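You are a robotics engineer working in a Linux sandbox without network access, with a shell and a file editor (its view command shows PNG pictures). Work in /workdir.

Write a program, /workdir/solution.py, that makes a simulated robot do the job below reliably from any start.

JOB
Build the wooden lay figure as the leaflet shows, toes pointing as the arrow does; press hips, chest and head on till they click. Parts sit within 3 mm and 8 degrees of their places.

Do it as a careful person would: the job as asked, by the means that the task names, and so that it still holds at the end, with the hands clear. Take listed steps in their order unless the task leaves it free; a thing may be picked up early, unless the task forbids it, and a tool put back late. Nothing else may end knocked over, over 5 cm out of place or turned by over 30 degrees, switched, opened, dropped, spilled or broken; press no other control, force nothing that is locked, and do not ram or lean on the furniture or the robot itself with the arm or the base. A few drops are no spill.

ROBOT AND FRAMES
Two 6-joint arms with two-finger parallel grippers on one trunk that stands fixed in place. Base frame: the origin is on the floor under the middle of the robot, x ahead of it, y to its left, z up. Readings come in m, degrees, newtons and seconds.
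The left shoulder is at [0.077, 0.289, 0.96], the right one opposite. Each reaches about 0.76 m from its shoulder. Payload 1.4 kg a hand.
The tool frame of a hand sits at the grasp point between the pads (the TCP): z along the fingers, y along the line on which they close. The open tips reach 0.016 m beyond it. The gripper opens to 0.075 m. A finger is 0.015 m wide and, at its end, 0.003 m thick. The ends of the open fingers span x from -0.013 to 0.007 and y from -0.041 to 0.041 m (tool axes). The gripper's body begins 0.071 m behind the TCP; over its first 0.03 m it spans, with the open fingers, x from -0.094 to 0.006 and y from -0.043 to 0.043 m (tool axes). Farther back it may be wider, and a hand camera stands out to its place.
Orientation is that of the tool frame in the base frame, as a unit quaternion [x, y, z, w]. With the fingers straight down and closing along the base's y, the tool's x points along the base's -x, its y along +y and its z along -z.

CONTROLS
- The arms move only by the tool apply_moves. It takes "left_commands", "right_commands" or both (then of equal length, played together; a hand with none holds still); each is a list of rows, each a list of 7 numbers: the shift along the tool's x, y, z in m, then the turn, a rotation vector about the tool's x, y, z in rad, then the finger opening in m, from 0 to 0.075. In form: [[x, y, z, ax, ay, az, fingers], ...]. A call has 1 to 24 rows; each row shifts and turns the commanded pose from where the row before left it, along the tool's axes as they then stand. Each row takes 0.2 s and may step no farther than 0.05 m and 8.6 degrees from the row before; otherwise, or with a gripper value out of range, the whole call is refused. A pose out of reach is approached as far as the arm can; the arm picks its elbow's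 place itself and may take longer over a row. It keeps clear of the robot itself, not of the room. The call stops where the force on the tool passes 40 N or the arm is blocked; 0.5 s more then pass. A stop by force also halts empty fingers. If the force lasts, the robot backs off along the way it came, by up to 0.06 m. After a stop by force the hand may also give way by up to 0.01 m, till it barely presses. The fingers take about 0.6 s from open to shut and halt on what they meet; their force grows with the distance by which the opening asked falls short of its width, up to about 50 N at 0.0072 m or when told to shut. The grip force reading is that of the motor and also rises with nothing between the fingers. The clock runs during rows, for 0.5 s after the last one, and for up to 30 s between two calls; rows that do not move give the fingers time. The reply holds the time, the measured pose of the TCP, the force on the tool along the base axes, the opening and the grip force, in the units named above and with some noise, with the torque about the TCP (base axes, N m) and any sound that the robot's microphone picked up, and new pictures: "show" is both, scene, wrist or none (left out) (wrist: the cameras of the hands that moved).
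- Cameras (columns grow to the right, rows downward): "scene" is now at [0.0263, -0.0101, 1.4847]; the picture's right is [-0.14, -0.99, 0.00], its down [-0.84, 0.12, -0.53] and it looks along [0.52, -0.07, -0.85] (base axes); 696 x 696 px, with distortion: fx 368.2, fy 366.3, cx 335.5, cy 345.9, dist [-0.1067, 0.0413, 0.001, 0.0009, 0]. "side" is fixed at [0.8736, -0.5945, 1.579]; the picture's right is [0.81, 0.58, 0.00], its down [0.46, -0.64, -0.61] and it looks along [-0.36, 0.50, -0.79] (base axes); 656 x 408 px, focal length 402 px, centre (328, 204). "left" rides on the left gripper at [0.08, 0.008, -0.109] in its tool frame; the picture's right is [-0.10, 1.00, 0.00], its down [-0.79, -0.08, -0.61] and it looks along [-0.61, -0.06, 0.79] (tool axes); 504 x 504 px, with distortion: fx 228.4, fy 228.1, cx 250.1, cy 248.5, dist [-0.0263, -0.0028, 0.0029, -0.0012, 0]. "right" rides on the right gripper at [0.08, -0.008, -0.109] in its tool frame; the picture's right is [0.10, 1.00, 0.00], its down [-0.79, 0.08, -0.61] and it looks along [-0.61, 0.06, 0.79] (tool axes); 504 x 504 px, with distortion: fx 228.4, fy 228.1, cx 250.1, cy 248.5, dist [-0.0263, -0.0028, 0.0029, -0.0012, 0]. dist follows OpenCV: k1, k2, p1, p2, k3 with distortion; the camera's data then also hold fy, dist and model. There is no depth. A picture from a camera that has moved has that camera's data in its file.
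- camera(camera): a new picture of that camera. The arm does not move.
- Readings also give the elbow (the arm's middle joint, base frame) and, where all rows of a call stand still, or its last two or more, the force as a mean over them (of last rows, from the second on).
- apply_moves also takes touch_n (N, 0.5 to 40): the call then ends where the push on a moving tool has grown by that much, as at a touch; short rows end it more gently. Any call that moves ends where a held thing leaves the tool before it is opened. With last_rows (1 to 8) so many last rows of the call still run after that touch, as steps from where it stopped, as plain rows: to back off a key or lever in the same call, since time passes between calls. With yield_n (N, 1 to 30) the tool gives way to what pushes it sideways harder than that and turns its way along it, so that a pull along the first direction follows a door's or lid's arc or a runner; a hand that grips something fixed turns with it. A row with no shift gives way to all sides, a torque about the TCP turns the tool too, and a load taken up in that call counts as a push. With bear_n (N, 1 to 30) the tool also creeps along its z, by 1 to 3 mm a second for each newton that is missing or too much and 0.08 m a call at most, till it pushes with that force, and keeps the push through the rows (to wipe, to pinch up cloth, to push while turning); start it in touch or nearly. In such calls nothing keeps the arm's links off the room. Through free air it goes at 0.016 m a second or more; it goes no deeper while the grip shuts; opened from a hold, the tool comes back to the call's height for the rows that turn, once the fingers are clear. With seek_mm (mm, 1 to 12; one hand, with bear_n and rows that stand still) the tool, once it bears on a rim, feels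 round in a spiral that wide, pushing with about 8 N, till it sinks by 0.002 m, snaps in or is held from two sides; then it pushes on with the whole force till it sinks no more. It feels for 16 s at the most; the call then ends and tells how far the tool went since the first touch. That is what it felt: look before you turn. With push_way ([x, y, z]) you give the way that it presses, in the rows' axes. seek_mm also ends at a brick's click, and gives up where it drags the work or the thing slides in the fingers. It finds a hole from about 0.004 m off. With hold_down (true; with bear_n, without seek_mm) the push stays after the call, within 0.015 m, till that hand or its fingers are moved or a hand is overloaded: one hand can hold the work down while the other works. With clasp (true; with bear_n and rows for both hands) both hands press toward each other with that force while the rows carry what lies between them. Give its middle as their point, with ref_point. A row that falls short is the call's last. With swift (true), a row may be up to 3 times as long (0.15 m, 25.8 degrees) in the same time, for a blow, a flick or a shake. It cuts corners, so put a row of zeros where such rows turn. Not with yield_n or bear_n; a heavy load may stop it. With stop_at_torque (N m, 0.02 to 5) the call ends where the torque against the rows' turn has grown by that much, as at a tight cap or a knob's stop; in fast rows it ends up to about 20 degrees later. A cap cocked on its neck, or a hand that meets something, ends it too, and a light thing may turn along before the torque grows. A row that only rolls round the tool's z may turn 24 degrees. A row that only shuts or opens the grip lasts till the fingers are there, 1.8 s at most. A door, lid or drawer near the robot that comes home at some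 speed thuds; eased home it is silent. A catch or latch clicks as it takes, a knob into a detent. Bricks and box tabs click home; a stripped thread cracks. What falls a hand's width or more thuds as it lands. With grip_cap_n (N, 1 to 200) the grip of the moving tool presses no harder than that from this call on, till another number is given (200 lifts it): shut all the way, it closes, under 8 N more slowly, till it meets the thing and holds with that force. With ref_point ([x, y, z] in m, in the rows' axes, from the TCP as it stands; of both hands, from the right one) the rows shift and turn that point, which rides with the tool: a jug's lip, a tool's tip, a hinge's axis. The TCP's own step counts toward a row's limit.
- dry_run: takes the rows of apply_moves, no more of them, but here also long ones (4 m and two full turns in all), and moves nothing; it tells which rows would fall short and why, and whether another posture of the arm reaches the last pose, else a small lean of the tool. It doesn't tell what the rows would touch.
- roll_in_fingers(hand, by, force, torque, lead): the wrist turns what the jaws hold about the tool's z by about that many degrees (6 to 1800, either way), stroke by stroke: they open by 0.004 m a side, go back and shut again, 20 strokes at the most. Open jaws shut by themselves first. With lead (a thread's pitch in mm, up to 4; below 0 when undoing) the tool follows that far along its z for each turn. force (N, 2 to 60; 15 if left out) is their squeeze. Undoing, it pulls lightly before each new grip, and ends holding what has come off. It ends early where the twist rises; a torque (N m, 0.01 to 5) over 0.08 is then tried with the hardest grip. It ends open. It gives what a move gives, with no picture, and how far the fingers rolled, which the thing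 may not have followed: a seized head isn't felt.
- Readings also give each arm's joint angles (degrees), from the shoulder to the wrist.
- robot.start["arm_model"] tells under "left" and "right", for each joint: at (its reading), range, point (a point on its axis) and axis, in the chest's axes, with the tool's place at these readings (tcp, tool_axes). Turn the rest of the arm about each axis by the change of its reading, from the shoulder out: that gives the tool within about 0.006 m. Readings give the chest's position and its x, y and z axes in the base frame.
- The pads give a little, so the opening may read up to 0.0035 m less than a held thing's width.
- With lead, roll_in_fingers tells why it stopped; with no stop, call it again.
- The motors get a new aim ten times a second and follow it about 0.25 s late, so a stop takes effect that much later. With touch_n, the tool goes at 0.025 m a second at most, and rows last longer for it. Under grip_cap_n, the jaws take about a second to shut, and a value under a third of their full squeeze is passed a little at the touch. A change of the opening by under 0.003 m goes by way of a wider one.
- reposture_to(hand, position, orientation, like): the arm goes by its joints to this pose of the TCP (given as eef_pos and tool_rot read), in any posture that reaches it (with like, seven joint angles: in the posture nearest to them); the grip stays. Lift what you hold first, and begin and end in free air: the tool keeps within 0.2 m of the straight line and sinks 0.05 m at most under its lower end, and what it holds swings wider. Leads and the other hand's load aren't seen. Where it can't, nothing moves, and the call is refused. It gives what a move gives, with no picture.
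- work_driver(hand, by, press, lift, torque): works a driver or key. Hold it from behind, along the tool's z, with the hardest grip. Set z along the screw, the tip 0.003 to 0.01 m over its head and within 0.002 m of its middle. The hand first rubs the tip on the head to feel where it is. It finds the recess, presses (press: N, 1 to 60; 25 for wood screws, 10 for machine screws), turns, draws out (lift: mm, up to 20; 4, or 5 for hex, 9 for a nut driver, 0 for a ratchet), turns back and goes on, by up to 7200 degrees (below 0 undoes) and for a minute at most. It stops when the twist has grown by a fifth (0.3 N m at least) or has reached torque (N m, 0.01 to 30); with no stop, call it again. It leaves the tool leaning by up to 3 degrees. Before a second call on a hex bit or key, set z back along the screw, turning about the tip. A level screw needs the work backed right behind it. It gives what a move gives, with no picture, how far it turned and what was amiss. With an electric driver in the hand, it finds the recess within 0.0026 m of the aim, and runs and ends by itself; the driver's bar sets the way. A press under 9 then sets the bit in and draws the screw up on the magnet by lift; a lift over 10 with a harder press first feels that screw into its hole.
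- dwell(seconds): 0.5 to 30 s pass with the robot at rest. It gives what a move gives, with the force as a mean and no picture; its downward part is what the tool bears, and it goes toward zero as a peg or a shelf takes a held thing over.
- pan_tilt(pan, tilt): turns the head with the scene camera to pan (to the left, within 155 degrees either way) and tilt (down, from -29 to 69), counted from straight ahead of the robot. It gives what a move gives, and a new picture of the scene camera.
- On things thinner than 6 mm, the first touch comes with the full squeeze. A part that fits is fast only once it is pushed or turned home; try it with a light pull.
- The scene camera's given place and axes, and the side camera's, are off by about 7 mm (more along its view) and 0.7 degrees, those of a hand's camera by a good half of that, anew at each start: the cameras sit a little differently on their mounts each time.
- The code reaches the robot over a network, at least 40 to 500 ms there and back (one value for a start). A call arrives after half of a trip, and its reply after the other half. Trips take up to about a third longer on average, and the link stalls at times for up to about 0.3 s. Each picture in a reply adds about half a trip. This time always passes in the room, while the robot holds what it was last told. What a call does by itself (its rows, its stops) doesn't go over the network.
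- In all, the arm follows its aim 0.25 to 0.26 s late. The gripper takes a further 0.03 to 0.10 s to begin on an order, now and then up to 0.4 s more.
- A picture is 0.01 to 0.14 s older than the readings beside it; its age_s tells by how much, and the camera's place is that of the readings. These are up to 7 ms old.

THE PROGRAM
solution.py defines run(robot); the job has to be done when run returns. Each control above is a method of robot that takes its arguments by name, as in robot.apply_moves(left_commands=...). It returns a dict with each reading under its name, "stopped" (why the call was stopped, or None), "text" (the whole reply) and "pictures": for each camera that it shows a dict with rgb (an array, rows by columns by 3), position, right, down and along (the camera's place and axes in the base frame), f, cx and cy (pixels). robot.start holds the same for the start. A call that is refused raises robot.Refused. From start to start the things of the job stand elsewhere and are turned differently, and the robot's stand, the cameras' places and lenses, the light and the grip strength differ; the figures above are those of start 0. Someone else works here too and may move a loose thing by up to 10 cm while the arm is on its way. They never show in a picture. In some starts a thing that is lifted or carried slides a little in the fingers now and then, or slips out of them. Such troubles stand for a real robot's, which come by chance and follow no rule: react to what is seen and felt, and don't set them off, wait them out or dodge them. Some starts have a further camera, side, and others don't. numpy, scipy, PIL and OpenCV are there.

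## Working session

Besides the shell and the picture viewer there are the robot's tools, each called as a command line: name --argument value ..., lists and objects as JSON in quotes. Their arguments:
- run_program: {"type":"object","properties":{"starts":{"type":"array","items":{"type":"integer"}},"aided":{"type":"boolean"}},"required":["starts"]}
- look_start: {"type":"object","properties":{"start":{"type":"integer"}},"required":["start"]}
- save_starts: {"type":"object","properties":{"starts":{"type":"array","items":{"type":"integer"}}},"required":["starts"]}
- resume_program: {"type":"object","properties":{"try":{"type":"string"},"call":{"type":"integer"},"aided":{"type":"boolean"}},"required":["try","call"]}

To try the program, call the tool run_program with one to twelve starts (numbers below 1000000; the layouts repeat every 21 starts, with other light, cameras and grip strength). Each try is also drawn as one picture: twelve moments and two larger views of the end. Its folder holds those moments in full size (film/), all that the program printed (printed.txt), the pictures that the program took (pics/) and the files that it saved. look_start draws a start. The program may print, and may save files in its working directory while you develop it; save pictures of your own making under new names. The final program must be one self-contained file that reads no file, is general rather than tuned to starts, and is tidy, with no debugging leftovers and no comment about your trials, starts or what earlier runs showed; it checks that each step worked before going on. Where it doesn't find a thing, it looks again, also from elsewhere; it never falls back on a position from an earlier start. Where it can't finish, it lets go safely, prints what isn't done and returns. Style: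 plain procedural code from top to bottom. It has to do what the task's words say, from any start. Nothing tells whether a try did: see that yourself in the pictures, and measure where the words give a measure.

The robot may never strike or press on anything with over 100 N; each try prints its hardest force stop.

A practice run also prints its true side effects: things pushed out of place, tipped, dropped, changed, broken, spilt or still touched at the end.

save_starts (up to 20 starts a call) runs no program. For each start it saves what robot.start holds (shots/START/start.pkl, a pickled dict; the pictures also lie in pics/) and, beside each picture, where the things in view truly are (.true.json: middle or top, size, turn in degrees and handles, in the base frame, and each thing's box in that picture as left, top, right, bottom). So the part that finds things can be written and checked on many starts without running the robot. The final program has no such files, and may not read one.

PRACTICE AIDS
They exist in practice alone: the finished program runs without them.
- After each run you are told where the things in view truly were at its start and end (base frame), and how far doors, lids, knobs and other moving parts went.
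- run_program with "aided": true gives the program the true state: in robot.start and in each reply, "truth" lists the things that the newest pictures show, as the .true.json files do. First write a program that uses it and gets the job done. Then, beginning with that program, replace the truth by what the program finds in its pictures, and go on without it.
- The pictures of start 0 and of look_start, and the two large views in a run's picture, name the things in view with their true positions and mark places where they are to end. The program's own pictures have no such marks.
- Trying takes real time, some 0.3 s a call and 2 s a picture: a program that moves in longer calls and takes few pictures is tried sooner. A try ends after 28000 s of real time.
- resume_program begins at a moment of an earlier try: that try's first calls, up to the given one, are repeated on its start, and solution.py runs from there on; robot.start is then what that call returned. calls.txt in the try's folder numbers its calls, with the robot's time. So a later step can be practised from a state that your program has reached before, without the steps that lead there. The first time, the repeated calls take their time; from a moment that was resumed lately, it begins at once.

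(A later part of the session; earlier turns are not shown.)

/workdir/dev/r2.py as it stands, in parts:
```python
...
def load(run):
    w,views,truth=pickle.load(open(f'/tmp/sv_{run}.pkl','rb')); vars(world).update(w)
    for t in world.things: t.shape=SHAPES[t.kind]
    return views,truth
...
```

```bash
cd /workdir; cat src/90_run.py src/57_recognise.py src/40_filter.py
```

```text
# ---------------------------------------------------------------------------------------------------- the job

MOST_STALLS = 7


def stand_spot():
    """The best spot for the stand, which may be where it is now, and the parts that are in the way there."""
    parts, here = world.things[1:], pose(world.stand)[:3, 3]
    spots = np.r_[[here], grid(np.arange(.4, .58, .005), np.arange(-.12, .121, .01), [MAT_TOP])]
    gaps = np.array([room_round(spots, moved(pose(t), t.shape.spheres)) - STAND_RADIUS for t in parts])
    movable = np.array([[t.removals < 2] for t in parts])
    cost = norm(spots - STAND_PLACE) + np.where(movable, .01 * (gaps < .02), .1 * np.exp(-gaps / .02)).sum(0)
    free = on_mat(spots, -.068) & (room_round(spots, room_spheres(world.things)) > .08) & (movable | (gaps > .008)).all(0)
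    k = np.r_[cost[0] - .015, np.where(free, cost, np.inf)[1:]].argmin()
    return spots[k], [t for t, gap in zip(parts, gaps[:, k]) if gap < .02 and t.removals < 2]


def place_stand():
    """Sets the stand where both arms reach it well, with one rod toward each of them. Parts in its way go first."""
    spot, in_way = stand_spot()
    while in_way:
        move_aside(in_way[0], spot)
        spot, in_way = stand_spot()
    if norm(spot - pose(world.stand)[:3, 3]) > MM or abs(pose(world.stand)[X, X]) > .25:
        move = plan_shift(world.stand, [shift(spot) @ turn(Z, yaw * DEG) for yaw in (-90, 90)])
        if not np.isfinite(move.cost):
            raise Setback('no grip moves the stand')
        trace('stand to', move.rest[:3, 3], move.cost)
        pick(world.stand, move)
        put_down(world.stand, move.rest)


def add_part(steps):
    """Makes one move toward filling one of these seats."""
    thing, step, move = plan_step(steps)
    if not np.isfinite(move.cost):
        return make_room(thing)
    pick(thing, move)
    if move.rest is None:
        thread(thing, step)
    else:
        put_down(thing, move.rest)


def build():
    """Goes on with the leaflet from wherever the figure stands. At the end, and again if it has been shaken since,
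    the parts that can turn the wrong way are looked at once more."""
    if not any(step.thing for step in world.steps):
        place_stand()
    for _ in range(150):
        empty = [step for step in world.steps if not step.thing]
        unsure = [step for step in world.steps if step.thing and not step.good and step.mends < 3]
        joint = likeliest_open()
        if joint:
            if joint.presses > 5:
                return
            press(joint)
        elif unsure:
            unsure[0].mends += 1
            inspect(unsure[0])
            if not unsure[0].good and unsure[0].mends < 3:
                mend(unsure[0])
        elif empty:
            add_part([step for step in empty if step.kind == empty[0].kind])
        elif world.pops not in world.reviews and len(world.reviews) < 3:
            world.reviews.append(world.pops)
            for step in world.steps:
                if step.kind == 'foot' or step.kind == 'hand' and world.pops:
                    step.good, step.mends = False, 0
        else:
            return


def clear_away():
    """Puts down what the hands hold and takes them out of the way."""
    for hand in HANDS:
        withdraw(hand)
    go_home(*[hand for hand in HANDS if not held(hand)])
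    for hand in HANDS:
        if held(hand):
            set_aside(held(hand))
            go_home(hand)


def set_up(robot):
    world.robot, world.joints, world.opening, world.random = robot, {}, {}, np.random.default_rng(0)
    world.sag, world.sounds, world.pops = {h: USUAL_SAG for h in HANDS}, [], 0
    world.surveyed, world.reviews = False, []
    start_estimate()
    note(robot.start)
    world.aim, world.sent, world.grip, world.push = {}, {}, {h: WIDEST for h in HANDS}, {h: np.zeros(3) for h in HANDS}
    world.tint = {camera: np.ones(3) for camera in MOUNTS}
    world.mount = {h: inverse(read_pose(robot.start, h)) @ camera_pose(robot.start['pictures'][h]) for h in HANDS}
    world.steps = leaflet_steps()
    for hand in HANDS:
        take_command(hand)


def recover(thorough):
    """Frees the hands and finds out where everything is now."""
    if not world.surveyed:
        survey()
    clear_away()
    take_stock(thorough)
    for hand in HANDS:
        take_command(hand)


def work():
    """Builds the figure, and starts again from what it finds after each setback, as long as it gets on."""
    stalls = 0
    while stalls < MOST_STALLS:
        done = sum(step.thing is not None for step in world.steps)
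        try:
            recover(thorough=stalls % 3 == 2)
            return build()
        except (Setback, world.robot.Refused, ValueError) as setback:
            print('Setback:', setback)
            trace('CAUGHT', setback)
            stalls = 0 if sum(step.thing is not None for step in world.steps) > done else stalls + 1


def run(robot):
    set_up(robot)
    work()
    for _ in range(3):
        try:
            clear_away()
            break
        except (Setback, robot.Refused) as setback:
            print('Setback:', setback)
    faults = [f'{s.kind}: may not sit right' if s.thing else f'{s.kind}: not on' for s in world.steps if not s.good]
    faults += ['a joint of the trunk has not clicked'] * (open_joints() > 0)
    print('Not done: ' + '; '.join(faults) if faults else 'The figure is built.')


# ---------------------------------------------------------------------------------------------------- finding parts

SCAN_LINES, AROUND = (np.arange(10) + .5) / 10, turn(Z, (np.arange(20) + .5) * np.pi / 10)[:, :2, X]
NEARBY = grid(np.arange(-4, 5), np.arange(-4, 5), [0]) * 3 * MM
CROSS = cv2.getStructuringElement(cv2.MORPH_CROSS, (3, 3))
WORST_MISFIT = .7
SIGNS = {LIGHT: np.array([1, 0]), DARK: np.array([0, 1]), BARE: np.array([0, -1])}


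def upright(T):
    return T[Z, Z] > .99


def sharpness(view, place):
    """Pixels per metre."""
    return view.focal[0] / project(view, place[None])[1][0]


def turned_alike(shape, A, B):
    """Whether two poses of a shape differ by less than 40 degrees, its symmetries aside."""
    return np.einsum('ij,nij->n', A[:3, :3], (B @ alike(shape))[:, :3, :3]).max() > 1 + 2 * np.cos(40 * DEG)


def laid_down(shape, T):
    """These orientations, with the shape resting on z = 0 and its middle over the origin."""
    offset = -apply(T, shape.middle)
    offset[..., Z] = -apply(T, shape.points)[..., Z].min(-1, initial=0)
    return shift(offset) @ T


def resting_poses(shape, count):
    """The ways in which a shape can rest: upright in steps of 15 or 30 degrees, and lying in so many directions if count > 1."""
    standing = turn(Z, np.arange(0, 360 // shape.ways, 15 if count > 12 else 30) * DEG if shape.ways else np.zeros(1))
    yaws = turn(Z, np.arange(count) * 2 * np.pi / count)
    return laid_down(shape, np.concatenate([standing] + [yaws @ turn(axis, angle * DEG) for axis, angle in shape.leans if count > 1]))


def evidence(view):
    """For each pixel, from -1 to 1, how much it speaks for light and for dark wood that no known thing explains."""
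    signs = cv2.dilate(np.dstack(view.material[:2]), CROSS) / np.float32(127.5) - 1
    size = int(view.focal[0] * .06 / max(view.T[Z, 3] - MAT_TOP, .15))
    floor = cv2.morphologyEx(np.uint8((view.material[BARE] < 150) | (view.material[BLACK] > 200)),
                             cv2.MORPH_OPEN, np.ones((size, size)))
    floor = cv2.dilate(floor, np.ones((7, 7)))
    rows, columns = np.nonzero(floor)
    if len(rows):
        floor[rows, columns] = ~on_mat(to_level(view, np.c_[columns, rows], MAT_TOP), .003)
    for thing in present():
        for _, points in thing.shape.pieces:
            piece = outline(view, apply(pose(thing, view.joints), points))
            if piece:
                hull = np.int32(np.round(piece.hull))
                cv2.polylines(cv2.fillConvexPoly(floor, hull, 1), [hull], True, 1, 3)
    signs[floor > 0] = np.minimum(signs[floor > 0], 0)
    return signs


def carve(views, signs):
    """Places on the table where all views that can tell show wood."""
    xs, ys = np.arange(-.3, .33, .002), np.arange(-.49, .55, .002)
    points = apply(pose(world.mat), grid(xs, ys, [.003]))
    wood, bare = np.zeros((2, len(points)), np.float32)
    for view, sign in zip(views, signs):
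        value = sample(cv2.GaussianBlur(sign.max(2), (0, 0), 1), project(view, points)[0])
        shown = cv2.resize(np.uint8(visible(view, points.reshape(len(xs), len(ys), 3)[::4, ::4].reshape(-1, 3), .006))
                           .reshape(-(-len(xs) // 4), -1), (len(ys), len(xs)), interpolation=cv2.INTER_NEAREST).ravel()
        wood += shown * (value > .15)
        bare += shown * (value < -.4)
    solid = (wood >= min(2, len(views))) & (wood > 3 * bare)
    _, _, stats, centres = cv2.connectedComponentsWithStats(np.uint8(solid).reshape(len(xs), len(ys)))
    places = [apply(pose(world.mat), np.array([xs[0] + i * .002, ys[0] + j * .002, 0]))
              for (j, i), area in zip(centres[1:], stats[1:, cv2.CC_STAT_AREA]) if area >= 6]
    return [np.r_[place[:2], level(place)] for place in places]


def cover(view, sums, shape, poses, offsets):
    """The evidence inside the shape's outline for each pose and offset, in square metres."""
    centre = poses[:, :3, 3].mean(0)
    pixels, depth = project(view, centre + np.r_[np.zeros((1, 3)), offsets])
    main, total = SIGNS[shape.pieces[0][0]], 0
    for points, sign in [(shape.points, main)] + [(p, .7 * (SIGNS[m] - main)) for m, p in shape.pieces[1:]]:
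        flat = project(view, apply(poses, points[::2 * (len(points) // 200) + 1]).reshape(-1, 3))[0].reshape(len(poses), -1, 2)
        height = np.ptp(flat[..., 1], axis=1)[:, None]
        rows = flat[..., 1].min(1)[:, None] + height * SCAN_LINES
        limits = ((flat @ AROUND.T).max(1)[:, None] - rows[..., None] * AROUND[:, 1]) / AROUND[:, 0]
        left, right = limits[..., AROUND[:, 0] < 0].max(2), limits[..., AROUND[:, 0] > 0].min(2)
        before, through = (sample(sums, np.float32(np.stack([x - .5, rows], -1))[:, None] + np.float32(pixels[1:] - pixels[0])[:, None])
                           for x in (left, right))
        total = total + (through - before).mean(2) @ sign * height
    return total * (depth[0] / view.focal[0]) ** 2


def guesses(sights, place, kinds):
    """The kinds and resting poses near a place that explain most wood; no two of them are alike."""
    options, chosen = [], []
    for kind in kinds:
        poses = shift(place) @ resting_poses(SHAPES[kind], 24)
        scores = np.mean([cover(*sight, SHAPES[kind], poses, NEARBY) for sight in sights[:3]], axis=0)
        options += [(score.max() * (1 + .3 * upright(T)), kind, shift(NEARBY[score.argmax()]) @ T) for T, score in zip(poses, scores)]
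    for score, kind, T in sorted(options, key=lambda option: -option[0]):
        if score > 0 and len(chosen) < 12 and not any(k == kind and turned_alike(SHAPES[k], T, S) for k, S in chosen):
            chosen.append((kind, T))
    return chosen


def sights_of(place, views, sums):
    """The sharpest views that show a place, each with its sums of evidence along the rows."""
    probes = place + grid([-.008, .008], [-.008, .008], [.005, .035])
    sights = [(v, s) for v, s in zip(views, sums) if visible(v, probes).all()]
    sights.sort(key=lambda sight: -sharpness(sight[0], place))
    return [sight for sight in sights[:4] if sharpness(sight[0], place) > .5 * sharpness(sights[0][0], place)]


def rest_doubt(shape, T, mm, degrees):
    lying = not upright(T)
    return spread([mm, mm, .3 + lying], [.2 + 6 * lying, .2 + 6 * lying, degrees * (lying or shape.ways > 0)])


def set_loose(thing, T, mm, degrees):
    """Anchors a thing as resting on the table, its place known to so many millimetres and degrees."""
    anchor(thing, 'loose', None, T, rest_doubt(thing.shape, T, mm, degrees), apply(T, thing.shape.middle))


def surface_misfit(view, shape, T, slip):
    """How badly the shades of wood, and the dark mouth of a bore, agree with a shape at this pose."""
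    centres = project(view, apply(T, np.array([points.mean(0) for _, points in shape.pieces])))[0] + slip
    light, dark = (sample(view.material[m], centres[:, None] + AROUND).mean(1) + 1 for m in (LIGHT, DARK))
    wrong = np.mean([np.clip((light[i] / dark[i]) ** (1 if m == DARK else -1) - 1, 0, 1) for i, (m, _) in enumerate(shape.pieces)
                     if m != BARE])
    facing = unit(view.T[:3, 3] - T[:3, 3]) @ T[:3, Z]
    if not shape.bored or abs(facing) < .35:
        return .15 * wrong + .05
    spots = [np.c_[AROUND * radius, np.full(len(AROUND), shape.height * (facing > 0))] for radius in (MM, 4 * MM)]
    hole, rim = (np.log(sample(view.rgb, project(view, apply(T, s))[0] + slip)[:, 0] + 3) for s in spots)
    return .15 * wrong + .15 * np.clip(1 - (np.median(rim) - hole.min()) / .4, 0, 1)


def polish(views, shape, T):
    """Fits a resting shape to views that may each be a little off. Returns how badly it fits, and its pose."""
    middle = apply(T, shape.middle)
    scales = np.array([sharpness(view, middle) for view in views])
    sigma = np.r_[rest_doubt(shape, T, 5, 15), np.repeat(1.2 + scales * MM, 2)] + 1e-6
    x, start = np.zeros(len(sigma)), shift(middle)
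    for reach in np.array([5, 3.5, 2.5, 2]) * MM:
        now, rows = nudged(start, x[:6]) @ inverse(start) @ T, []
        for i, view in enumerate(views):
            pieces = [(m, outline(view, apply(now, points))) for m, points in shape.pieces]
            for material, piece in [(m, piece) for m, piece in pieces if piece]:
                keep = in_picture(view, piece.pixels)
                for other in [p for m, p in pieces if p and p is not piece and BARE not in (m, material)]:
                    keep &= beyond(other, piece.pixels) > 1
                normals, A = piece.normals[keep], np.zeros((keep.sum(), len(x)))
                offsets, plain = find_edges(view, piece.pixels[keep] + x[6 + 2 * i:8 + 2 * i], normals, max(2, reach * scales[i]), material)
                A[:, :6], A[:, 6 + 2 * i:8 + 2 * i] = pixel_rates(view, piece.points[keep], normals), normals
                A[:, 3:6] -= np.cross(middle, A[:, :3])
                rows.append(np.c_[A, offsets, plain, np.full(len(A), max(2, reach * scales[i]))])
        A, (offsets, plain, reaches) = np.vstack(rows)[:, :-3], np.vstack(rows)[:, -3:].T
        weighted = A.T * plain / (1 + (3 * offsets / reaches) ** 2) / (.4 * reaches) ** 2
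        step = np.linalg.solve(weighted @ A + np.diag(sigma ** -2), weighted @ offsets - x / sigma ** 2)
        x += step
    T = nudged(start, x[:6]) @ inverse(start) @ T
    edges = np.where(plain, np.minimum(np.square((offsets - A @ step) / 1.5), 1), 1).mean()
    surface = np.mean([surface_misfit(view, shape, T, slip) for view, slip in zip(views, x[6:].reshape(-1, 2))])
    return edges + surface + .02 * np.square(x / sigma)[2:].mean() + .05 * (not upright(T)), T


def recognise(views, things):
    """Finds lost things in the views, the best fitting first, and marks those that leave doubt.
    Returns the places with wood that nothing explains."""
    signs = [evidence(v) for v in views]
    sums = [np.cumsum(s, axis=1) for s in signs]
    options, places = [], carve(views, signs)
    for place in places:
        sights = sights_of(place, views, sums)
        for kind, T in guesses(sights, place, sorted({t.kind for t in things})) if sights else ():
            misfit, T = polish([view for view, _ in sights], SHAPES[kind], T)
            options.append(Record(misfit=misfit, T=T, kind=kind, place=place, well_seen=sharpness(sights[0][0], place) > 600))
    options.sort(key=lambda option: option.misfit)
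    for option in options:
        thing = next((t for t in things if t.kind == option.kind and t.state == 'lost'), None)
        if thing and option.misfit < WORST_MISFIT and any(place is option.place for place in places) \
                and sphere_gap(moved(option.T, thing.shape.spheres), present_spheres()) > -.005:
            rival = min([1] + [o.misfit for o in options if o.place is option.place
                               and not (o.kind == option.kind and turned_alike(thing.shape, option.T, o.T))])
            if thing is world.stand and any(t.state == 'mounted' for t in world.things):
                option.T[:3, :3] = pose(thing)[:3, :3]
            set_loose(thing, option.T, 2.5, 7)
            thing.doubted = not (option.well_seen and upright(option.T) and option.misfit + .08 < rival
                                 and option.misfit < .25 + .2 * (thing is world.stand) and thing.kind != 'hand')
            trace('  found', thing.kind, option.T[:3, 3] * 100, np.array([option.T[Z, Z], option.misfit, rival]), thing.doubted)
            places = [place for place in places if place is not option.place]
    return [place for place in places if sphere_gap(np.r_[place, 0][None], present_spheres()) > .012]

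# ---------------------------------------------------------------------------------------------------- the estimate
# The state holds each arm's joint offsets, joint plays and tool error, each camera's mount, and a small step
# for each thing, counted in the axes of what carries it: the room, a hand or another thing.

OFFSETS, PLAYS, TOOLS = {'left': 0, 'right': 24}, {'left': 6, 'right': 30}, {'left': 12, 'right': 36}
MOUNTS = {'left': 18, 'right': 42, 'scene': 48}
PLAY = np.array([.15, .15, .15, .25, .25, .25]) * DEG


def six(at):
    return slice(at, at + 6)


def spread(mm, degrees):
    return np.r_[np.ones(3) * mm * MM, np.ones(3) * degrees * DEG]


ARM_DOUBT = np.r_[np.array([1.2, 1.2, 1.2, 2.5, 2.5, 3]) * DEG, PLAY, spread(3, .3), spread(3.5, .5)]
ROBOT_DOUBT = np.r_[ARM_DOUBT, ARM_DOUBT, spread(7, .7)]


def start_estimate():
    world.x, world.P = np.zeros(len(ROBOT_DOUBT)), np.diag(ROBOT_DOUBT ** 2)
    world.things, world.mat = [new_thing(kind) for kind in KIT], new_thing('mat')
    world.stand = world.things[0]


def new_thing(kind):
    world.x, world.P = np.pad(world.x, (0, 6)), np.pad(world.P, (0, 6))
    return Record(kind=kind, shape=SHAPES.get(kind), at=len(world.x) - 6, parent=None, T=np.eye(4), state='lost',
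                  doubted=False, failures=[], removals=0, step=None)


def true_joints(hand, joints=None):
    return (joints or world.joints)[hand] + world.x[six(OFFSETS[hand])] + world.x[six(PLAYS[hand])]


def tool_error(hand):
    return nudged(np.eye(4), world.x[six(TOOLS[hand])])


def true_frames(hand, q):
    F = frames(hand, q)
    F[..., -1, :, :] = F[..., -1, :, :] @ tool_error(hand)
    return F


def solve(hand, T):
    """True joint angles that bring the true tool to these poses."""
    return joints_for(hand, T @ inverse(tool_error(hand)))


def pose(body, joints=None):
    """Pose of the room (None), a hand (its name), a thing or a seat."""
    if body is None:
        return np.eye(4)
    if isinstance(body, str):
        return true_frames(body, true_joints(body, joints))[-1]
    return pose(body.parent, joints) @ nudged(body.T, world.x[six(body.at)])


def carried(J, at, axes, origin):
    """Adds to a Jacobian the six states that shift and turn a body along given axes."""
    J[:, six(at)] = np.block([[axes, np.cross(origin, axes.T).T], [np.zeros((3, 3)), axes]])
    return J


def jacobian(body, joints):
    """How the body's twist depends on the state."""
    if body is None or isinstance(body, str):
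        J = np.zeros((6, len(world.x)))
        if body:
            F = frames(body, true_joints(body, joints))
            J[:, six(OFFSETS[body])] = J[:, six(PLAYS[body])] = joint_twists(F)
            carried(J, TOOLS[body], F[-1, :3, :3], F[-1, :3, 3])
        return J
    return carried(jacobian(body.parent, joints), body.at, pose(body.parent, joints)[:3, :3], pose(body, joints)[:3, 3])


def anchor(thing, state, parent, T, sigma, pivot=None):
    """Starts a thing's estimate afresh at the pose T."""
    thing.state, thing.parent, thing.T = state, parent, inverse(pose(parent)) @ T
    s = six(thing.at)
    world.x[s] = world.P[s] = world.P[:, s] = 0
    loosen(thing, sigma, pivot)


def loosen(thing, sigma, pivot=None):
    """The thing may have shifted, and turned about a pivot, in the frame of what carries it."""
    A = np.eye(6)
    if pivot is not None:
        A[:3, 3:] = np.cross(pivot - thing.T[:3, 3], np.eye(3)).T
    world.P[six(thing.at), six(thing.at)] += A * sigma ** 2 @ A.T


def age_play(hand, travel):
    """What is known of an arm's play fades as its joints travel."""
    keep = np.exp(-norm(travel) / (25 * DEG)) * (.7 + .3 * np.exp(-abs(travel) / DEG))
    s = six(PLAYS[hand])
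    world.x[s] *= keep
    world.P[s] *= keep[:, None]
    world.P[:, s] *= keep
    world.P[s, s] += np.diag((1 - keep ** 2) * PLAY ** 2)


def present():
    """The things whose places are known."""
    return [t for t in world.things if (world.stand if t.state == 'mounted' else t).state != 'lost']


def lost():
    return [t for t in world.things if t.state == 'lost']


def held(hand):
    return next((t for t in world.things if t.state == 'held' and t.parent == hand), None)


def part_of(thing, base):
    """Whether the thing is the base or, where that is a part of the trunk, rides on it."""
    return thing is base or base is not world.stand and thing.state == 'mounted' and part_of(thing.parent.parent, base)


def present_spheres(ignore=()):
    return np.vstack([NOTHING] + [moved(pose(t), t.shape.spheres) for t in present() if not any(t is i for i in ignore)])


def place_camera(view):
    """Sets the view's camera pose, its Jacobian and the pieces that may hide things, from the state."""
    hand = view.camera if view.camera in HANDS else None
    carrier = pose(hand, view.joints)
    view.T = carrier @ nudged(world.mount[hand] if hand else view.given, world.x[six(MOUNTS[view.camera])])
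    view.J = carried(jacobian(hand, view.joints), MOUNTS[view.camera], carrier[:3, :3], view.T[:3, 3])
    view.screens = [(np.eye(4), BEAM)] + [(pose(world.mat), LEAFLET)] * (world.mat.state != 'lost')
    for h in HANDS:
        F = true_frames(h, true_joints(h, view.joints))
        view.screens += [(F[-1], piece) for piece in hand_pieces(h, view.opening[h], h != hand)]
        view.screens += [(F[i], piece) for i, piece in ARM_PIECES if h != hand]


def fuse(views, sense, rounds):
    """Iterated Kalman update. sense(view, round) yields, piece by piece, what carries the piece, its points,
    the picture directions in which they were measured, the offsets found, their weights and the piece's common error."""
    start, identity = world.x.copy(), np.eye(len(world.x))
    for k in range(rounds):
        H, g = np.zeros_like(world.P), np.zeros_like(world.x)
        for view in views:
            place_camera(view)
            for relative, points, normals, offsets, weights, common in sense(view, k):
                A = np.c_[pixel_rates(view, points, normals), offsets]
                B = np.c_[normals, np.ones(len(points))] * common
                AB = (A.T * weights) @ B
                M = (A.T * weights) @ A - AB @ np.linalg.solve((B.T * weights) @ B + np.eye(3), AB.T)
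                H += relative.T @ M[:6, :6] @ relative
                g += relative.T @ M[:6, 6]
        gain = np.linalg.solve(identity + world.P @ H, world.P)
        world.x = start + gain @ (g + H @ (world.x - start))
    world.P = (gain + gain.T) / 2
    for view in views:
        place_camera(view)
```

```bash
cd /workdir; cat src/50_measure.py src/55_mat.py; cat dev/hooks.py
```

```text
# ---------------------------------------------------------------------------------------------------- pictures

LEAFLET = slab((0, 72, 260, -20, 412), (285, 170, 182, -20, 412))
FINGERTIP = np.array([(5.6, 0, 16), (5.6, 3, 16), (-5.3, 0, 16), (6, 0, 4), (6, 4.9, 4), (-9.3, 0, 12), (-16.5, 0, 4)]) * MM
FINGER_SIDE = np.r_[FINGER[0][0], FINGER[1][0]]
EDGE_COLOURS = np.array([[1, 1, 0], [0, -2, .3], [-1, 1, 0]])
EDGE_SHRINK = .4


def camera_pose(picture):
    T = shift(picture['position'])
    T[:3, :3] = Rotation.from_matrix(np.array([picture['right'], picture['down'], picture['along']]).T).as_matrix()
    return T


def new_view(camera, picture):
    view = Record(camera=camera, rgb=np.ascontiguousarray(picture['rgb'], np.uint8), given=camera_pose(picture),
                  focal=np.array([picture['f'], picture.get('fy', picture['f'])]),
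                  centre=np.array([picture['cx'], picture['cy']]), warp=np.array(picture.get('dist', np.zeros(5)), float),
                  joints=dict(world.joints), opening=dict(world.opening))
    place_camera(view)
    return view


def project(view, points):
    local = (points - view.T[:3, 3]) @ view.T[:3, :3]
    x, y = (local[:, :2] / np.maximum(local[:, 2:], 1e-3)).T
    k1, k2, p1, p2 = view.warp[:4]
    r2 = np.minimum(x * x + y * y, 3)
    g = 1 + k1 * r2 + k2 * r2 * r2
    bent = np.stack([x * g + 2 * p1 * x * y + p2 * (r2 + 2 * x * x), y * g + p1 * (r2 + 2 * y * y) + 2 * p2 * x * y], 1)
    return bent * view.focal + view.centre, local[:, 2]


def to_level(view, pixels, z):
    """Where the rays of these pixels meet a level plane, at 2 m at the farthest."""
    K = np.array([[view.focal[0], 0, view.centre[0]], [0, view.focal[1], view.centre[1]], [0, 0, 1]])
    flat = cv2.undistortPoints(np.array(pixels, float).reshape(-1, 1, 2), K, view.warp)[:, 0]
    rays = unit(np.c_[flat, np.ones(len(flat))]) @ view.T[:3, :3].T
    drop = view.T[Z, 3] - z
    return view.T[:3, 3] + rays * (drop / np.maximum(-rays[:, Z], drop / 2))[:, None]


def pixel_rates(view, points, normals):
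    """Pixels that each point travels along its normal for a twist of its body against the camera."""
    local = (points - view.T[:3, 3]) @ view.T[:3, :3]
    n = normals * view.focal / local[:, 2:]
    rate = np.c_[n, -(n * local[:, :2]).sum(1) / local[:, 2]] @ view.T[:3, :3].T
    return np.c_[rate, np.cross(points, rate)]


def sample(image, pixels):
    flat = pixels.reshape(-1, 2).astype(np.float32)
    rows = np.pad(flat, ((0, 1024 - len(flat) % 1024), (0, 0))).reshape(-1, 1024, 2)
    values = cv2.remap(image, rows, None, cv2.INTER_LINEAR, borderMode=cv2.BORDER_REPLICATE)
    return values.reshape(-1, *image.shape[2:])[:len(flat)].reshape(pixels.shape[:-1] + image.shape[2:]).astype(np.float32)


def in_picture(view, pixels, border=4):
    return ((pixels > border) & (pixels < np.array(view.rgb.shape[1::-1]) - 1 - border)).all(-1)


def screened(eye, points, screens, margin):
    """Which points lie behind one of the convex pieces, seen from the eye."""
    out = np.zeros(len(points), bool)
    rays = (points - eye).T.astype(np.float32)
    for T, (_, planes) in screens:
        normals = planes[:, :3] @ T[:3, :3].T
        start = (normals @ (eye - T[:3, 3]) + planes[:, 3] - margin).astype(np.float32)
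        rate = normals.astype(np.float32) @ rays
        facing = start > 0
        if facing.any():
            enter = (start[facing, None] / np.maximum(-rate[facing], 1e-9)).max(0)
            out |= (enter < 1) & (start[~facing, None] + np.minimum(enter, 1) * rate[~facing] <= 0).all(0)
    return out


def visible(view, points, margin=1.5 * MM):
    pixels, depth = project(view, points)
    ok = in_picture(view, pixels) & (depth > .02)
    ok[ok] = ~screened(view.T[:3, 3], points[ok], view.screens, margin)
    return ok


def mat_colours(view):
    points = apply(pose(world.mat), grid(np.arange(-.24, .05, .008), np.arange(-.38, .38, .008), [0]))
    return sample(view.rgb, project(view, points[visible(view, points, .01)])[0]) + 3


def balance(views):
    """Takes each camera's colour cast from the grey mat."""
    for camera in {v.camera for v in views}:
        colours = np.vstack([mat_colours(v) for v in views if v.camera == camera])
        if len(colours) > 100:
            world.tint[camera] = np.median(colours[:, 1:2] / colours, axis=0)


def tones(view, blur=.7):
    """Logarithms of the red, green and blue of a picture, without its colour cast."""
    return np.log(cv2.GaussianBlur((view.rgb + np.float32(3)) * world.tint[view.camera].astype(np.float32), (0, 0), blur))


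def classify(view):
    """Gives the view maps of how much each pixel looks like each of the materials."""
    r, g, b = cv2.split(tones(view))
    red, green, blue = cv2.split(cv2.GaussianBlur(view.rgb + np.float32(3), (0, 0), .7))
    overexposed = np.clip((np.minimum(g - b, np.log(green / blue)) - .07) / .12, 0, 1) * np.clip((red - 222) / 15, 0, 1)
    wood = np.maximum(np.clip((r - b - .14) / .22, 0, 1) * np.clip((r - g) / .06, 0, 1), overexposed)
    dark = np.clip((r - 2 * g + b + .1) / .11, 0, 1)
    grey = np.median(np.r_[np.log(mat_colours(view)[:, 1]), g[::50, ::50].ravel()])
    black = np.clip((np.float32(grey) - g - .15) / .35, 0, 1)
    maps = [wood * (1 - dark / 2), wood * (1 + dark) / 2, 1 - wood, black, np.clip((r - g + .14) / .09, 0, 1)]
    view.material = (255 * np.array(maps + [np.maximum(wood * dark, black)])).astype(np.uint8)
    return view


def outline(view, points):
    """Evenly spaced points on the outline of a convex piece, or None if it is not in the picture."""
    pixels, depth = project(view, points)
    if depth.min() < .015 or not in_picture(view, pixels).any():
        return None
    a = cv2.convexHull(pixels.astype(np.float32), returnPoints=False)[:, 0]
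    b = np.roll(a, -1)
    sides = pixels[b] - pixels[a]
    lengths = norm(sides) + 1e-9
    normals = sides[:, ::-1] * [1, -1] / lengths[:, None]
    ends = np.cumsum(lengths)
    count = int(np.clip(ends[-1] / 2.5, 10, 70))
    along = (np.arange(count) + .5) * ends[-1] / count
    k = np.searchsorted(ends, along)
    part = (ends[k] - along) / lengths[k]
    part = (part / depth[a[k]] / (part / depth[a[k]] + (1 - part) / depth[b[k]]))[:, None]
    rim = points[a[k]] * part + points[b[k]] * (1 - part)
    return Record(points=rim, pixels=project(view, rim)[0], normals=normals[k], hull=pixels[a],
                  lines=np.c_[normals, -(normals * pixels[a]).sum(1)])


def beyond(piece, pixels):
    """How many pixels outside an outline these pixels lie."""
    return (pixels @ piece.lines[:, :2].T + piece.lines[:, 2]).max(1)


def find_edges(view, pixels, normals, reach, material):
    """Offsets along the normals at which the material ends, and which of them are plain to see."""
    t = np.arange(-2 * int(reach + 3.5), 2 * int(reach + 3.5) + 1) / 2
    spots = pixels[:, None] + normals[:, None] * t[:, None]
    colour = sample(view.rgb, spots) * world.tint[view.camera] @ EDGE_COLOURS
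    made = sample(view.material[material], spots) / 255
    inside, outside = (made[:, :-12] + made[:, 2:-10]) / 2, (made[:, 10:-2] + made[:, 12:]) / 2
    contrast = (colour[:, 1:-11] + colour[:, 3:-9] - colour[:, 9:-3] - colour[:, 11:-1]) / 2
    slope = np.maximum(((colour[:, 5:-7] - colour[:, 7:-5]) * contrast).sum(2), 0)
    score = slope ** .35 * inside * np.maximum(inside - outside + .08, 0) * (1 - .4 * (t[6:-6] / (reach + 1)) ** 2)
    row, k = np.arange(len(pixels)), score.argmax(1)
    near = k[:, None] + np.arange(2, 11)
    step = colour[row[:, None], near - 1] - colour[row[:, None], near + 1]
    weight = np.maximum((step * contrast[row, k][:, None]).sum(2), 0) ** 2
    stark = norm(contrast[row, k]) > .4 * np.maximum(norm(colour[row, k + 2]), norm(colour[row, k + 10]))
    plain = (inside[row, k] > .5) & ((inside[row, k] - outside[row, k] > .2) | stark) & (norm(contrast[row, k]) > 8)
    return (weight * t[near]).sum(1) / (weight.sum(1) + 1e-6) + EDGE_SHRINK, plain


def find_rod(view, pixels, normals, half_width, reach):
    """Offsets of the straight ridge that a rod makes near these pixels."""
    wing = int(round(2 * half_width + 3))
    n = int(2 * reach)
    t = np.arange(-n - wing, n + wing + 1) / 2
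    spots = pixels[:, None, None] + normals[:, None, None] * t[:, None, None] \
        + (normals[:, ::-1] * [1, -1])[:, None, None] * np.arange(-3, 4, 1.5)[:, None]
    across = np.lib.stride_tricks.sliding_window_view(sample(view.rgb, spots).mean(2), 2 * wing + 1, axis=1)
    left, right = across[..., :1], across[..., -1:]
    core = max(wing - 4, 1)
    score = norm(np.moveaxis(across[..., wing - core:wing + core + 1] - (left + right) / 2, 2, 3)).mean(2) \
        - .6 * norm((left - right)[..., 0])
    row = np.arange(len(pixels))
    ends = grid(np.arange(2 * n + 1), np.arange(2 * n + 1))
    lines = np.round(np.linspace(ends[:, 0], ends[:, 1], len(pixels), axis=1)).astype(int)
    k = lines[(np.clip(score, 0, 40)[row, lines].mean(1) * (1 - .3 * (norm(ends - n) / (n + 1)) ** 2)).argmax()]
    ground = left + (right - left) * np.linspace(0, 1, 2 * wing + 1)
    weight = norm(np.swapaxes((across - ground)[row, k], 1, 2))
    weight = np.minimum(weight, .7 * weight.max(1, keepdims=True)) ** 2
    return (k - n) / 2 + weight @ np.arange(-wing, wing + 1) / 2 / (weight.sum(1) + 1e-6), score[row, k] > 9


def features(view):
    """The outlines and rods that the view should show, each with the points that nothing hides."""
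    found = []
    for thing in present():
        T = pose(thing, view.joints)
        for material, points in thing.shape.pieces:
            piece = outline(view, apply(T, points))
            if piece:
                piece.thing, piece.solid = thing, material != BARE
                piece.material = SOMBRE if material == DARK and thing.state == 'held' and thing.kind != 'stand' else material
                piece.ceiling = T[Z, 3] + thing.shape.height - MM if thing.kind == 'stand' else np.inf
                found.append(piece)
        for a, b, radius in thing.shape.rods:
            ends, depth = project(view, apply(T, np.array([a, b])))
            count = int(min(norm(ends[1] - ends[0]) / 8, 20))
            if count > 1 and depth.min() > .02:
                points = apply(T, np.linspace(a, b, 2 * count + 1)[1::2])
                pixels = project(view, points)[0]
                found.append(Record(thing=thing, material=None, solid=False, points=points, pixels=pixels,
                                    normals=unit(np.gradient(pixels, axis=0))[:, ::-1] * [1, -1],
                                    half_width=radius * view.focal[0] / depth.mean()))
    if not found:
        return []
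    points, pixels = np.vstack([f.points for f in found]), np.vstack([f.pixels for f in found])
    owner = np.repeat(np.arange(len(found)), [len(f.points) for f in found])
    clear, faint = visible(view, points), np.zeros(len(points), bool)
    for i, piece in enumerate(found):
        if piece.solid:
            near = clear & (owner != i) & ((pixels > piece.hull.min(0) - 3) & (pixels < piece.hull.max(0) + 3)).all(1)
            near[near] = beyond(piece, pixels[near]) < 2.5
            clear[near], faint[near] = points[near, Z] > piece.ceiling, True
        elif piece.material is None:
            near = clear & (owner != i) & np.array([f.material is None for f in found])[owner]
            across = ((pixels[near, None] - piece.pixels) * piece.normals).sum(2)
            clear[near] = ~((abs(across) < 2 * piece.half_width + 3) & (norm(pixels[near, None] - piece.pixels) < 12)).any(1)
    for i, f in enumerate(found):
        f.points, f.pixels, f.normals, f.faint = (a[clear[owner == i]] for a in (f.points, f.pixels, f.normals, faint[owner == i]))
    return [f for f in found if len(f.points) > 2]


def fingertips(view):
    """The outlines of the camera's own fingertips if they are empty, and of the other hand's if they hold something."""
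    found = []
    for hand in [h for h in HANDS if view.camera in HANDS and (h == view.camera) != bool(held(h))]:
        thing, tool = held(hand), pose(hand, view.joints)
        corners, root = (FINGER_SIDE, -.02) if thing else (FINGERTIP, .005)
        tips = [outline(view, apply(tool, (corners + [0, view.opening[hand] / 2, 0]) * [1, s, 1])) for s in (-1, 1)]
        load = thing and outline(view, apply(pose(thing, view.joints), thing.shape.points))
        for tip, twin in zip(tips, tips[::-1]) if all(tips) else ():
            keep = (apply(inverse(tool), tip.points)[:, Z] > root) & (beyond(twin, tip.pixels) > 0)
            keep &= (beyond(load, tip.pixels) > 2.5) & visible(view, tip.points, -.003) if load else True
            found.append(Record(thing=hand, material=BLACK, points=tip.points[keep], pixels=tip.pixels[keep],
                                normals=tip.normals[keep]))
    return [f for f in found if len(f.points) > 2]


def mat_edges(view):
    """The back and side edges of the mat as the view should show them."""
    found = []
    for axis, s in (X, 1), (Y, 1), (Y, -1):
        T = pose(world.mat) @ turn(Z, heading(s * np.eye(2)[axis])) @ shift(MAT_SIZE[axis] / 2, 0, 0)
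        side_shows = apply(inverse(T), view.T[:3, 3])[X] > 0
        points = apply(T, grid([0], np.linspace(-.48, .48, 40) * MAT_SIZE[1 - axis], [side_shows * (TABLE_TOP - MAT_TOP)]))
        points = points[visible(view, points, .01)]
        if len(points) > 4:
            pixels = project(view, points)[0]
            normals = unit(project(view, points + T[:3, Y] * MM)[0] - pixels)[:, ::-1] * [1, -1]
            normals *= np.sign(((project(view, points + T[:3, X] * MM)[0] - pixels) * normals).sum(1, keepdims=True))
            found.append(Record(thing=world.mat, material=GREY, points=points, pixels=pixels, normals=normals))
    return found


def fit_outlines(views, sources=(features, fingertips), rounds=5):
    """Updates the estimate from the views, and notes in each how much of every thing it showed and how well it fitted."""
    def sense(view, k):
        view.shown, view.fitted = np.zeros((2, len(world.x)))
        for f in [f for source in sources for f in source(view)]:
            relative = jacobian(f.thing, view.joints) - view.J
            rates = pixel_rates(view, f.points, f.normals) @ relative
            doubt = np.sqrt(((rates @ world.P) * rates).sum(1).mean())
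            reach = max(2., min(2.5 * doubt, max(14, .4 * np.ptp(f.pixels, axis=0).max())) * .6 ** k)
            if f.material is None:
                if reach > 4:
                    continue
                offsets, plain = find_rod(view, f.pixels, f.normals, f.half_width, reach)
            else:
                offsets, plain = find_edges(view, f.pixels, f.normals, reach, f.material)
            if f.material in (LIGHT, DARK, SOMBRE):
                view.shown[f.thing.at] += (plain | ~f.faint).sum()
                view.fitted[f.thing.at] += (plain & (abs(offsets) < 1.2)).sum()
            if plain.sum() > max(2, .25 * len(plain)):
                weights = plain / (1 + (3 * offsets / reach) ** 2) / (.2 * reach) ** 2 / np.sqrt(max(1, plain.sum() / 6))
                yield relative, f.points, f.normals, offsets, weights, np.array([.2, .2, .3 * (f.material is not None)])
    fuse(views, sense, rounds)


def support(thing, views):
    """How many outline points of the thing and of what rides on it the views showed, and the share of them that fitted."""
    at = [t.at for t in world.things if part_of(t, thing)]
    shown = sum(v.shown[at].sum() for v in views)
    return shown, sum(v.fitted[at].sum() for v in views) / max(shown, 1)

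# ---------------------------------------------------------------------------------------------------- the mat

def top_view(views, images, frame, xs, ys):
    """The mean of the images, laid out on a level grid; NaN where no view shows it."""
    points = apply(frame, grid(xs, ys, [0]))
    total, count = np.zeros((2, len(points)))
    for view, image in zip(views, images):
        shown = visible(view, points, .006)
        total += shown * sample(image, project(view, points)[0])
        count += shown
    return (total / np.where(count, count, np.nan)).reshape(len(xs), len(ys))


def find_mat(views, guess, yaws, span, cell):
    """Finds the grey mat by its edges against the greener table. Returns its pose and how plain the edges were."""
    greens = [np.subtract(*cv2.split(tones(v))[1::-1]) for v in views]
    (a, b), n, best = np.round(MAT_SIZE / 2 / cell).astype(int), int(span / cell), (-np.inf, guess)
    xs, ys = np.arange(-a - n - 2, a + n + 3) * cell, np.arange(-b - n - 2, b + n + 3) * cell
    for yaw in yaws:
        frame = guess @ turn(Z, yaw)
        green = top_view(views, greens, frame, xs, ys)
        along_x, along_y = (np.nan_to_num(np.clip(np.roll(green, -1, k) + np.roll(green, -2, k) - np.roll(green, 1, k)
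                                                  - np.roll(green, 2, k), -.25, .25)) for k in (X, Y))
        ends, sides = cv2.blur(along_x, (2 * b + 1, 1)), cv2.blur(along_y, (1, 2 * a + 1))
        score = np.roll(sides, -b, Y) - np.roll(sides, b, Y) + np.roll(ends, -a, X)
        score = score[a + 2:-a - 2, b + 2:-b - 2]
        i, j = np.unravel_index(score.argmax(), score.shape)
        best = max(best, (score.max(), frame @ shift((i - n) * cell, (j - n) * cell, 0)), key=lambda b: b[0])
    return best[::-1]


def on_mat(points, margin=0.):
    return (abs(apply(inverse(pose(world.mat)), points)[..., :2]) < MAT_SIZE / 2 + margin).all(-1)


def level(points):
    return np.where(on_mat(points), MAT_TOP, TABLE_TOP)


# ==== development hooks (not part of the final program) ====
import pickle as _pk, time as _tm, os as _os, sys as _sys, traceback as _tb
cv2.setNumThreads(1)
np.set_printoptions(precision=2, suppress=True, linewidth=220, legacy='1.25')
_D = Record(n=0, depth=0, save=True, t0=_tm.time(), snap=0, out=_sys.stdout)
def trace(*a):
    print(f"[{_D.n:4d} {getattr(world, 'reply', {}).get('time', 0):6.0f}s cpu{_tm.process_time():4.0f}]" + '  ' * _D.depth, *a, flush=True, file=_D.out)
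def trace_low(thing, shown, share):
    if share < .6: trace('  stock', thing.kind, shown, round(share, 2))
class _Timeout(BaseException): pass
class _Logged:
    def __init__(s, robot):
        s.robot, s.start, s.Refused = robot, robot.start, robot.Refused; _os.makedirs('log', exist_ok=True); s.keep('start', {}, robot.start)
    def keep(s, name, kw, r):
        if not _D.save: return
        e = {k: v for k, v in r.items() if k != 'pictures'}
        e['pictures'] = {c: dict(p, rgb=cv2.imencode('.png', np.ascontiguousarray(p['rgb'], np.uint8))[1]) for c, p in (r.get('pictures') or {}).items() if c != 'side'}
        _pk.dump((name, kw, e), open(f'log/{_D.n:04d}.pkl', 'wb'))
    def __getattr__(s, name):
        def call(**kw):
            if _tm.time() - _D.t0 > 5000: raise _Timeout()
            r = getattr(s.robot, name)(**kw); _D.n += 1; s.keep(name, kw, r)
            snd = [l for l in r.get('text', '').split('\n') if 'sound' in l or 'heard' in l]
            if snd or r.get('stopped'): trace('   ', snd, r.get('stopped'))
            return r
        return call
def _snapshot(name, args):
    if _D.save:
        _pk.dump(({k: v for k, v in vars(world).items() if k not in ('robot', 'reply')}, args), open(f'log/{_D.n:04d}_{name}.snap', 'wb'))
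def _say(a):
    if hasattr(a, 'kind') and hasattr(a, 'state'): return f'{a.kind}@{np.round(pose(a)[:3, 3], 3).tolist()}' + (f' lean{np.degrees(np.arccos(np.clip(pose(a)[2, 2], -1, 1))):.0f}')
    if hasattr(a, 'hold'): return f"{a.hand} cost {a.cost:.1f} tilt {np.degrees(np.arccos(np.clip(-a.hold[2, 2], -1, 1))):.0f}" + (' REST' if a.rest is not None else '')
    if hasattr(a, 'length'): return f'{a.kind} seat {np.round(pose(a)[:3, 3], 3).tolist()}'
    return a if isinstance(a, str) else ''
def _wrap(name):
    f = globals()[name]
    def g(*a, **k):
        trace(name, *[_say(x) for x in a]) if name != 'add_part' else None; _snapshot(name, a); _D.depth += 1
        try: return f(*a, **k)
        except Setback as e: trace('SETBACK', e); raise
        except ValueError: _tb.print_exc(file=_D.out); raise
        finally: _D.depth -= 1
    globals()[name] = g
for _n in ('survey', 'place_stand', 'add_part', 'pick', 'put_down', 'thread', 'recover', 'take_stock', 'set_aside', 'mend', 'inspect', 'seat', 'press', 'make_room'):
    if _n in globals(): _wrap(_n)
def _draw(v, k=1.5):
    im = cv2.resize((255 * (v.rgb[..., ::-1] / 255.) ** .7).astype(np.uint8), None, fx=k, fy=k, interpolation=cv2.INTER_CUBIC)
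    for f in features(v) + fingertips(v):
        for p in np.round(((f.pixels + .5) * k - .5) * 16).astype(np.int32): cv2.circle(im, (int(p[0]), int(p[1])), 9, (0, 255, 0) if f.material is not None else (255, 0, 255), -1, cv2.LINE_AA, 4)
    return im[::-1, ::-1] if v.camera != 'scene' else im
_refit = refit
def refit(views, *doubts, **k):
    try: return _refit(views, *doubts, **k)
    finally:
        trace('  fit', '+'.join(v.camera[0] for v in views), *[f'{t.kind} {support(t, views)[0]:.0f}/{support(t, views)[1]:.2f}' for t, _ in doubts], *[f'open {world.opening[h] * 1e3:.1f}' for h in HANDS if held(h)])
        for v in views:
            place_camera(v); cv2.imwrite(f'log/{_D.n:04d}_{v.camera}.jpg', _draw(v))
_survey = survey
def survey():
    _survey(); trace(*[_say(t) if t.state != 'lost' else t.kind + ' LOST' for t in world.things])
    for h in HANDS: trace(h, world.x[six(OFFSETS[h])] / DEG, world.x[six(TOOLS[h])][:3] * 1e3)
_run = run
def run(robot):
    if _D.save: _os.makedirs('log', exist_ok=True); _D.out = open('log/trace.txt', 'w')
    try: _run(_Logged(robot))
    except (Exception, _Timeout) as e: _tb.print_exc(file=_D.out); print('EXC', repr(e)[:150])
    import resource; trace('end; real', round(_tm.time() - _D.t0), 'MB', resource.getrusage(resource.RUSAGE_SELF).ru_maxrss // 1024)
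```

```bash
cd /workdir; cat > /tmp/oor.py <<'E'
import pickle,glob,re,collections,numpy as np
np.set_printoptions(precision=1,suppress=True,linewidth=200)
c=collections.Counter()
for run in sorted(glob.glob('runs/032_start*')+glob.glob('runs/028_start*')):
    if not run[-1].isdigit(): continue
    for f in sorted(glob.glob(run+'/log/*.pkl')):
        name,kw,e=pickle.load(open(f,'rb'))
        if name=='start':
            if not c: print({h:[j['range'] for j in e['arm_model'][h]['joints']] if isinstance(e['arm_model'][h],dict) and 'joints' in e['arm_model'][h] else e['arm_model'][h] for h in ('left',)})
            c['start']+=1
            continue
        t=e.get('text','').split('\n')[0]
        k=re.sub(r'[-\d.]+','#',t)[:230]
        c[k]+=1
        if 'reach' in t or 'short' in t:
            h='left' if 'left_commands' in kw else 'right'
            if c[run]<4: print(run[5:],f[-8:-4],h,np.array(e[h+'_joint angles']),t[:170])
            c[run]+=1
for k,v in c.most_common(): print(v,k)
E
python /tmp/oor.py; cat dev/rethread.py dev/snap.py
```

```text
{'left': {'at': [31.8, 16.99, 0.0, 89.22, 73.81, 89.79, 31.61], 'range': [[-148.0, 173.0], [-88.0, 118.0], [0.0, 0.0], [2.0, 175.0], [-88.0, 88.0], [2.0, 178.0], [-118.0, 118.0]], 'point': [[0.06, 0.3, -0.0409], [0.077, 0.2894, 0.0], [0.077, 0.2894, 0.0], [0.1425, 0.2488, 0.2525], [0.3567, 0.116, 0.2417], [0.3903, 0.0952, 0.1677], [0.3566, 0.1159, 0.1324]], 'axis': [[0.0, 0.0, -1.0], [0.5269, 0.8499, 0.0], [0.0, 0.0, 0.0], [0.5269, 0.8499, 0.0], [0.5269, 0.8499, 0.0], [0.8499, -0.5269, -0.0003], [0.0022, 0.003, 1.0]], 'slides': [False, False, False, False, False, False, False], 'tcp': [0.3124, 0.1157, 0.0015], 'tool_axes': [[-1.0, 0.0033, 0.0022], [0.0032, 1.0, -0.003], [-0.0022, -0.003, -1.0]]}}
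19489 time: #
22 start
# estimation-only replay of threads: rethread.py RUN:CALL ...
import sys,re; sys.path.insert(0,'/workdir/dev')
from snap import *
F=full
def replay(run,n,quiet=False):
    L=open(f'/workdir/runs/{run}/log/trace.txt').read().split('\n')
    thing,step=snap(run,n,'thread'); n0=max(int(l[1:5]) for l in L if re.search(r'\]\s+thread ',l) and int(l[1:5])<=n)
    n1=min(int(l[1:5]) for l in L if re.search(r'\]\s+(seat |SETBACK)',l) and int(l[1:5])>n0)
    g0=inverse(grasp_of(thing)); out=[]
    for c in range(n0+1,n1+1):
        name,kw,e=call(run,c); note(e)
        if e['pictures']:
            views=[classify(new_view(h,e['pictures'][h])) for h in HANDS]; log=[]
            fo=F.fit_outlines
            def spy(v,*a):
                fo(v,*a); s,sh=support(thing,v); d=difference(inverse(grasp_of(thing)),g0); log.append(f'{s*sh:.0f}/{s:.0f} y{d[4]/DEG:.0f}')
            F.fit_outlines=spy; F._refit(views,(thing,IN_FINGERS),*figure_doubts()); F.fit_outlines=fo
            d=difference(inverse(grasp_of(thing)),g0)
            out.append(f"{c}:"+' > '.join(log)+(f' =y{d[4]/DEG:.0f}' if len(log)>1 else ''))
    print(run,thing.kind,' | '.join(out),flush=True)
if __name__=='__main__':
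    for a in sys.argv[1:]: r,n=a.split(':'); replay(r,int(n))
import sys,glob,pickle,os; sys.path.insert(0,'/workdir/dev')
import full; from full import *
full._D.save=False
def snap(run,n,name=''):
    f=[f for f in sorted(glob.glob(f'/workdir/runs/{run}/log/*{name}.snap'),key=lambda f:(os.path.basename(f)[:4],os.path.getmtime(f))) if int(os.path.basename(f)[:4])<=n][-1]
    w,args=pickle.load(open(f,'rb')); vars(world).update(w)
    for t in world.things: t.shape=SHAPES[t.kind]
    return args
def call(run,n):
    name,kw,e=pickle.load(open(f'/workdir/runs/{run}/log/{n:04d}.pkl','rb'))
    for p in e['pictures'].values(): p['rgb']=cv2.imdecode(p['rgb'],1)
    return name,kw,e
def at(run,n):
    e=call(run,n)[2]
    for h in HANDS: world.joints[h]=joints_for(h,read_pose(e,h)); world.opening[h]=e[h+'_opening']
    return e
def gaps(hand,limit=.012):
    T=pose(hand); out=[]
    for name,piece in zip('f1 f2 f3 f1 f2 f3 body wrist cam bracket'.split(),hand_pieces(hand,world.opening[hand])):
        for t in present():
            s=moved(inverse(T)@pose(t),t.shape.spheres); g=(outside(piece,s[:,:3])-s[:,3]).min()
            if g<limit: out.append(f'{name}-{t.kind} {g*1e3:.1f}')
    return out
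if __name__=='__main__':
    run,hand,a,b=sys.argv[1],sys.argv[2],int(sys.argv[3]),int(sys.argv[4]); snap(run,a)
    for n in range(a,b+1): at(run,n); print(n,gaps(hand))
```

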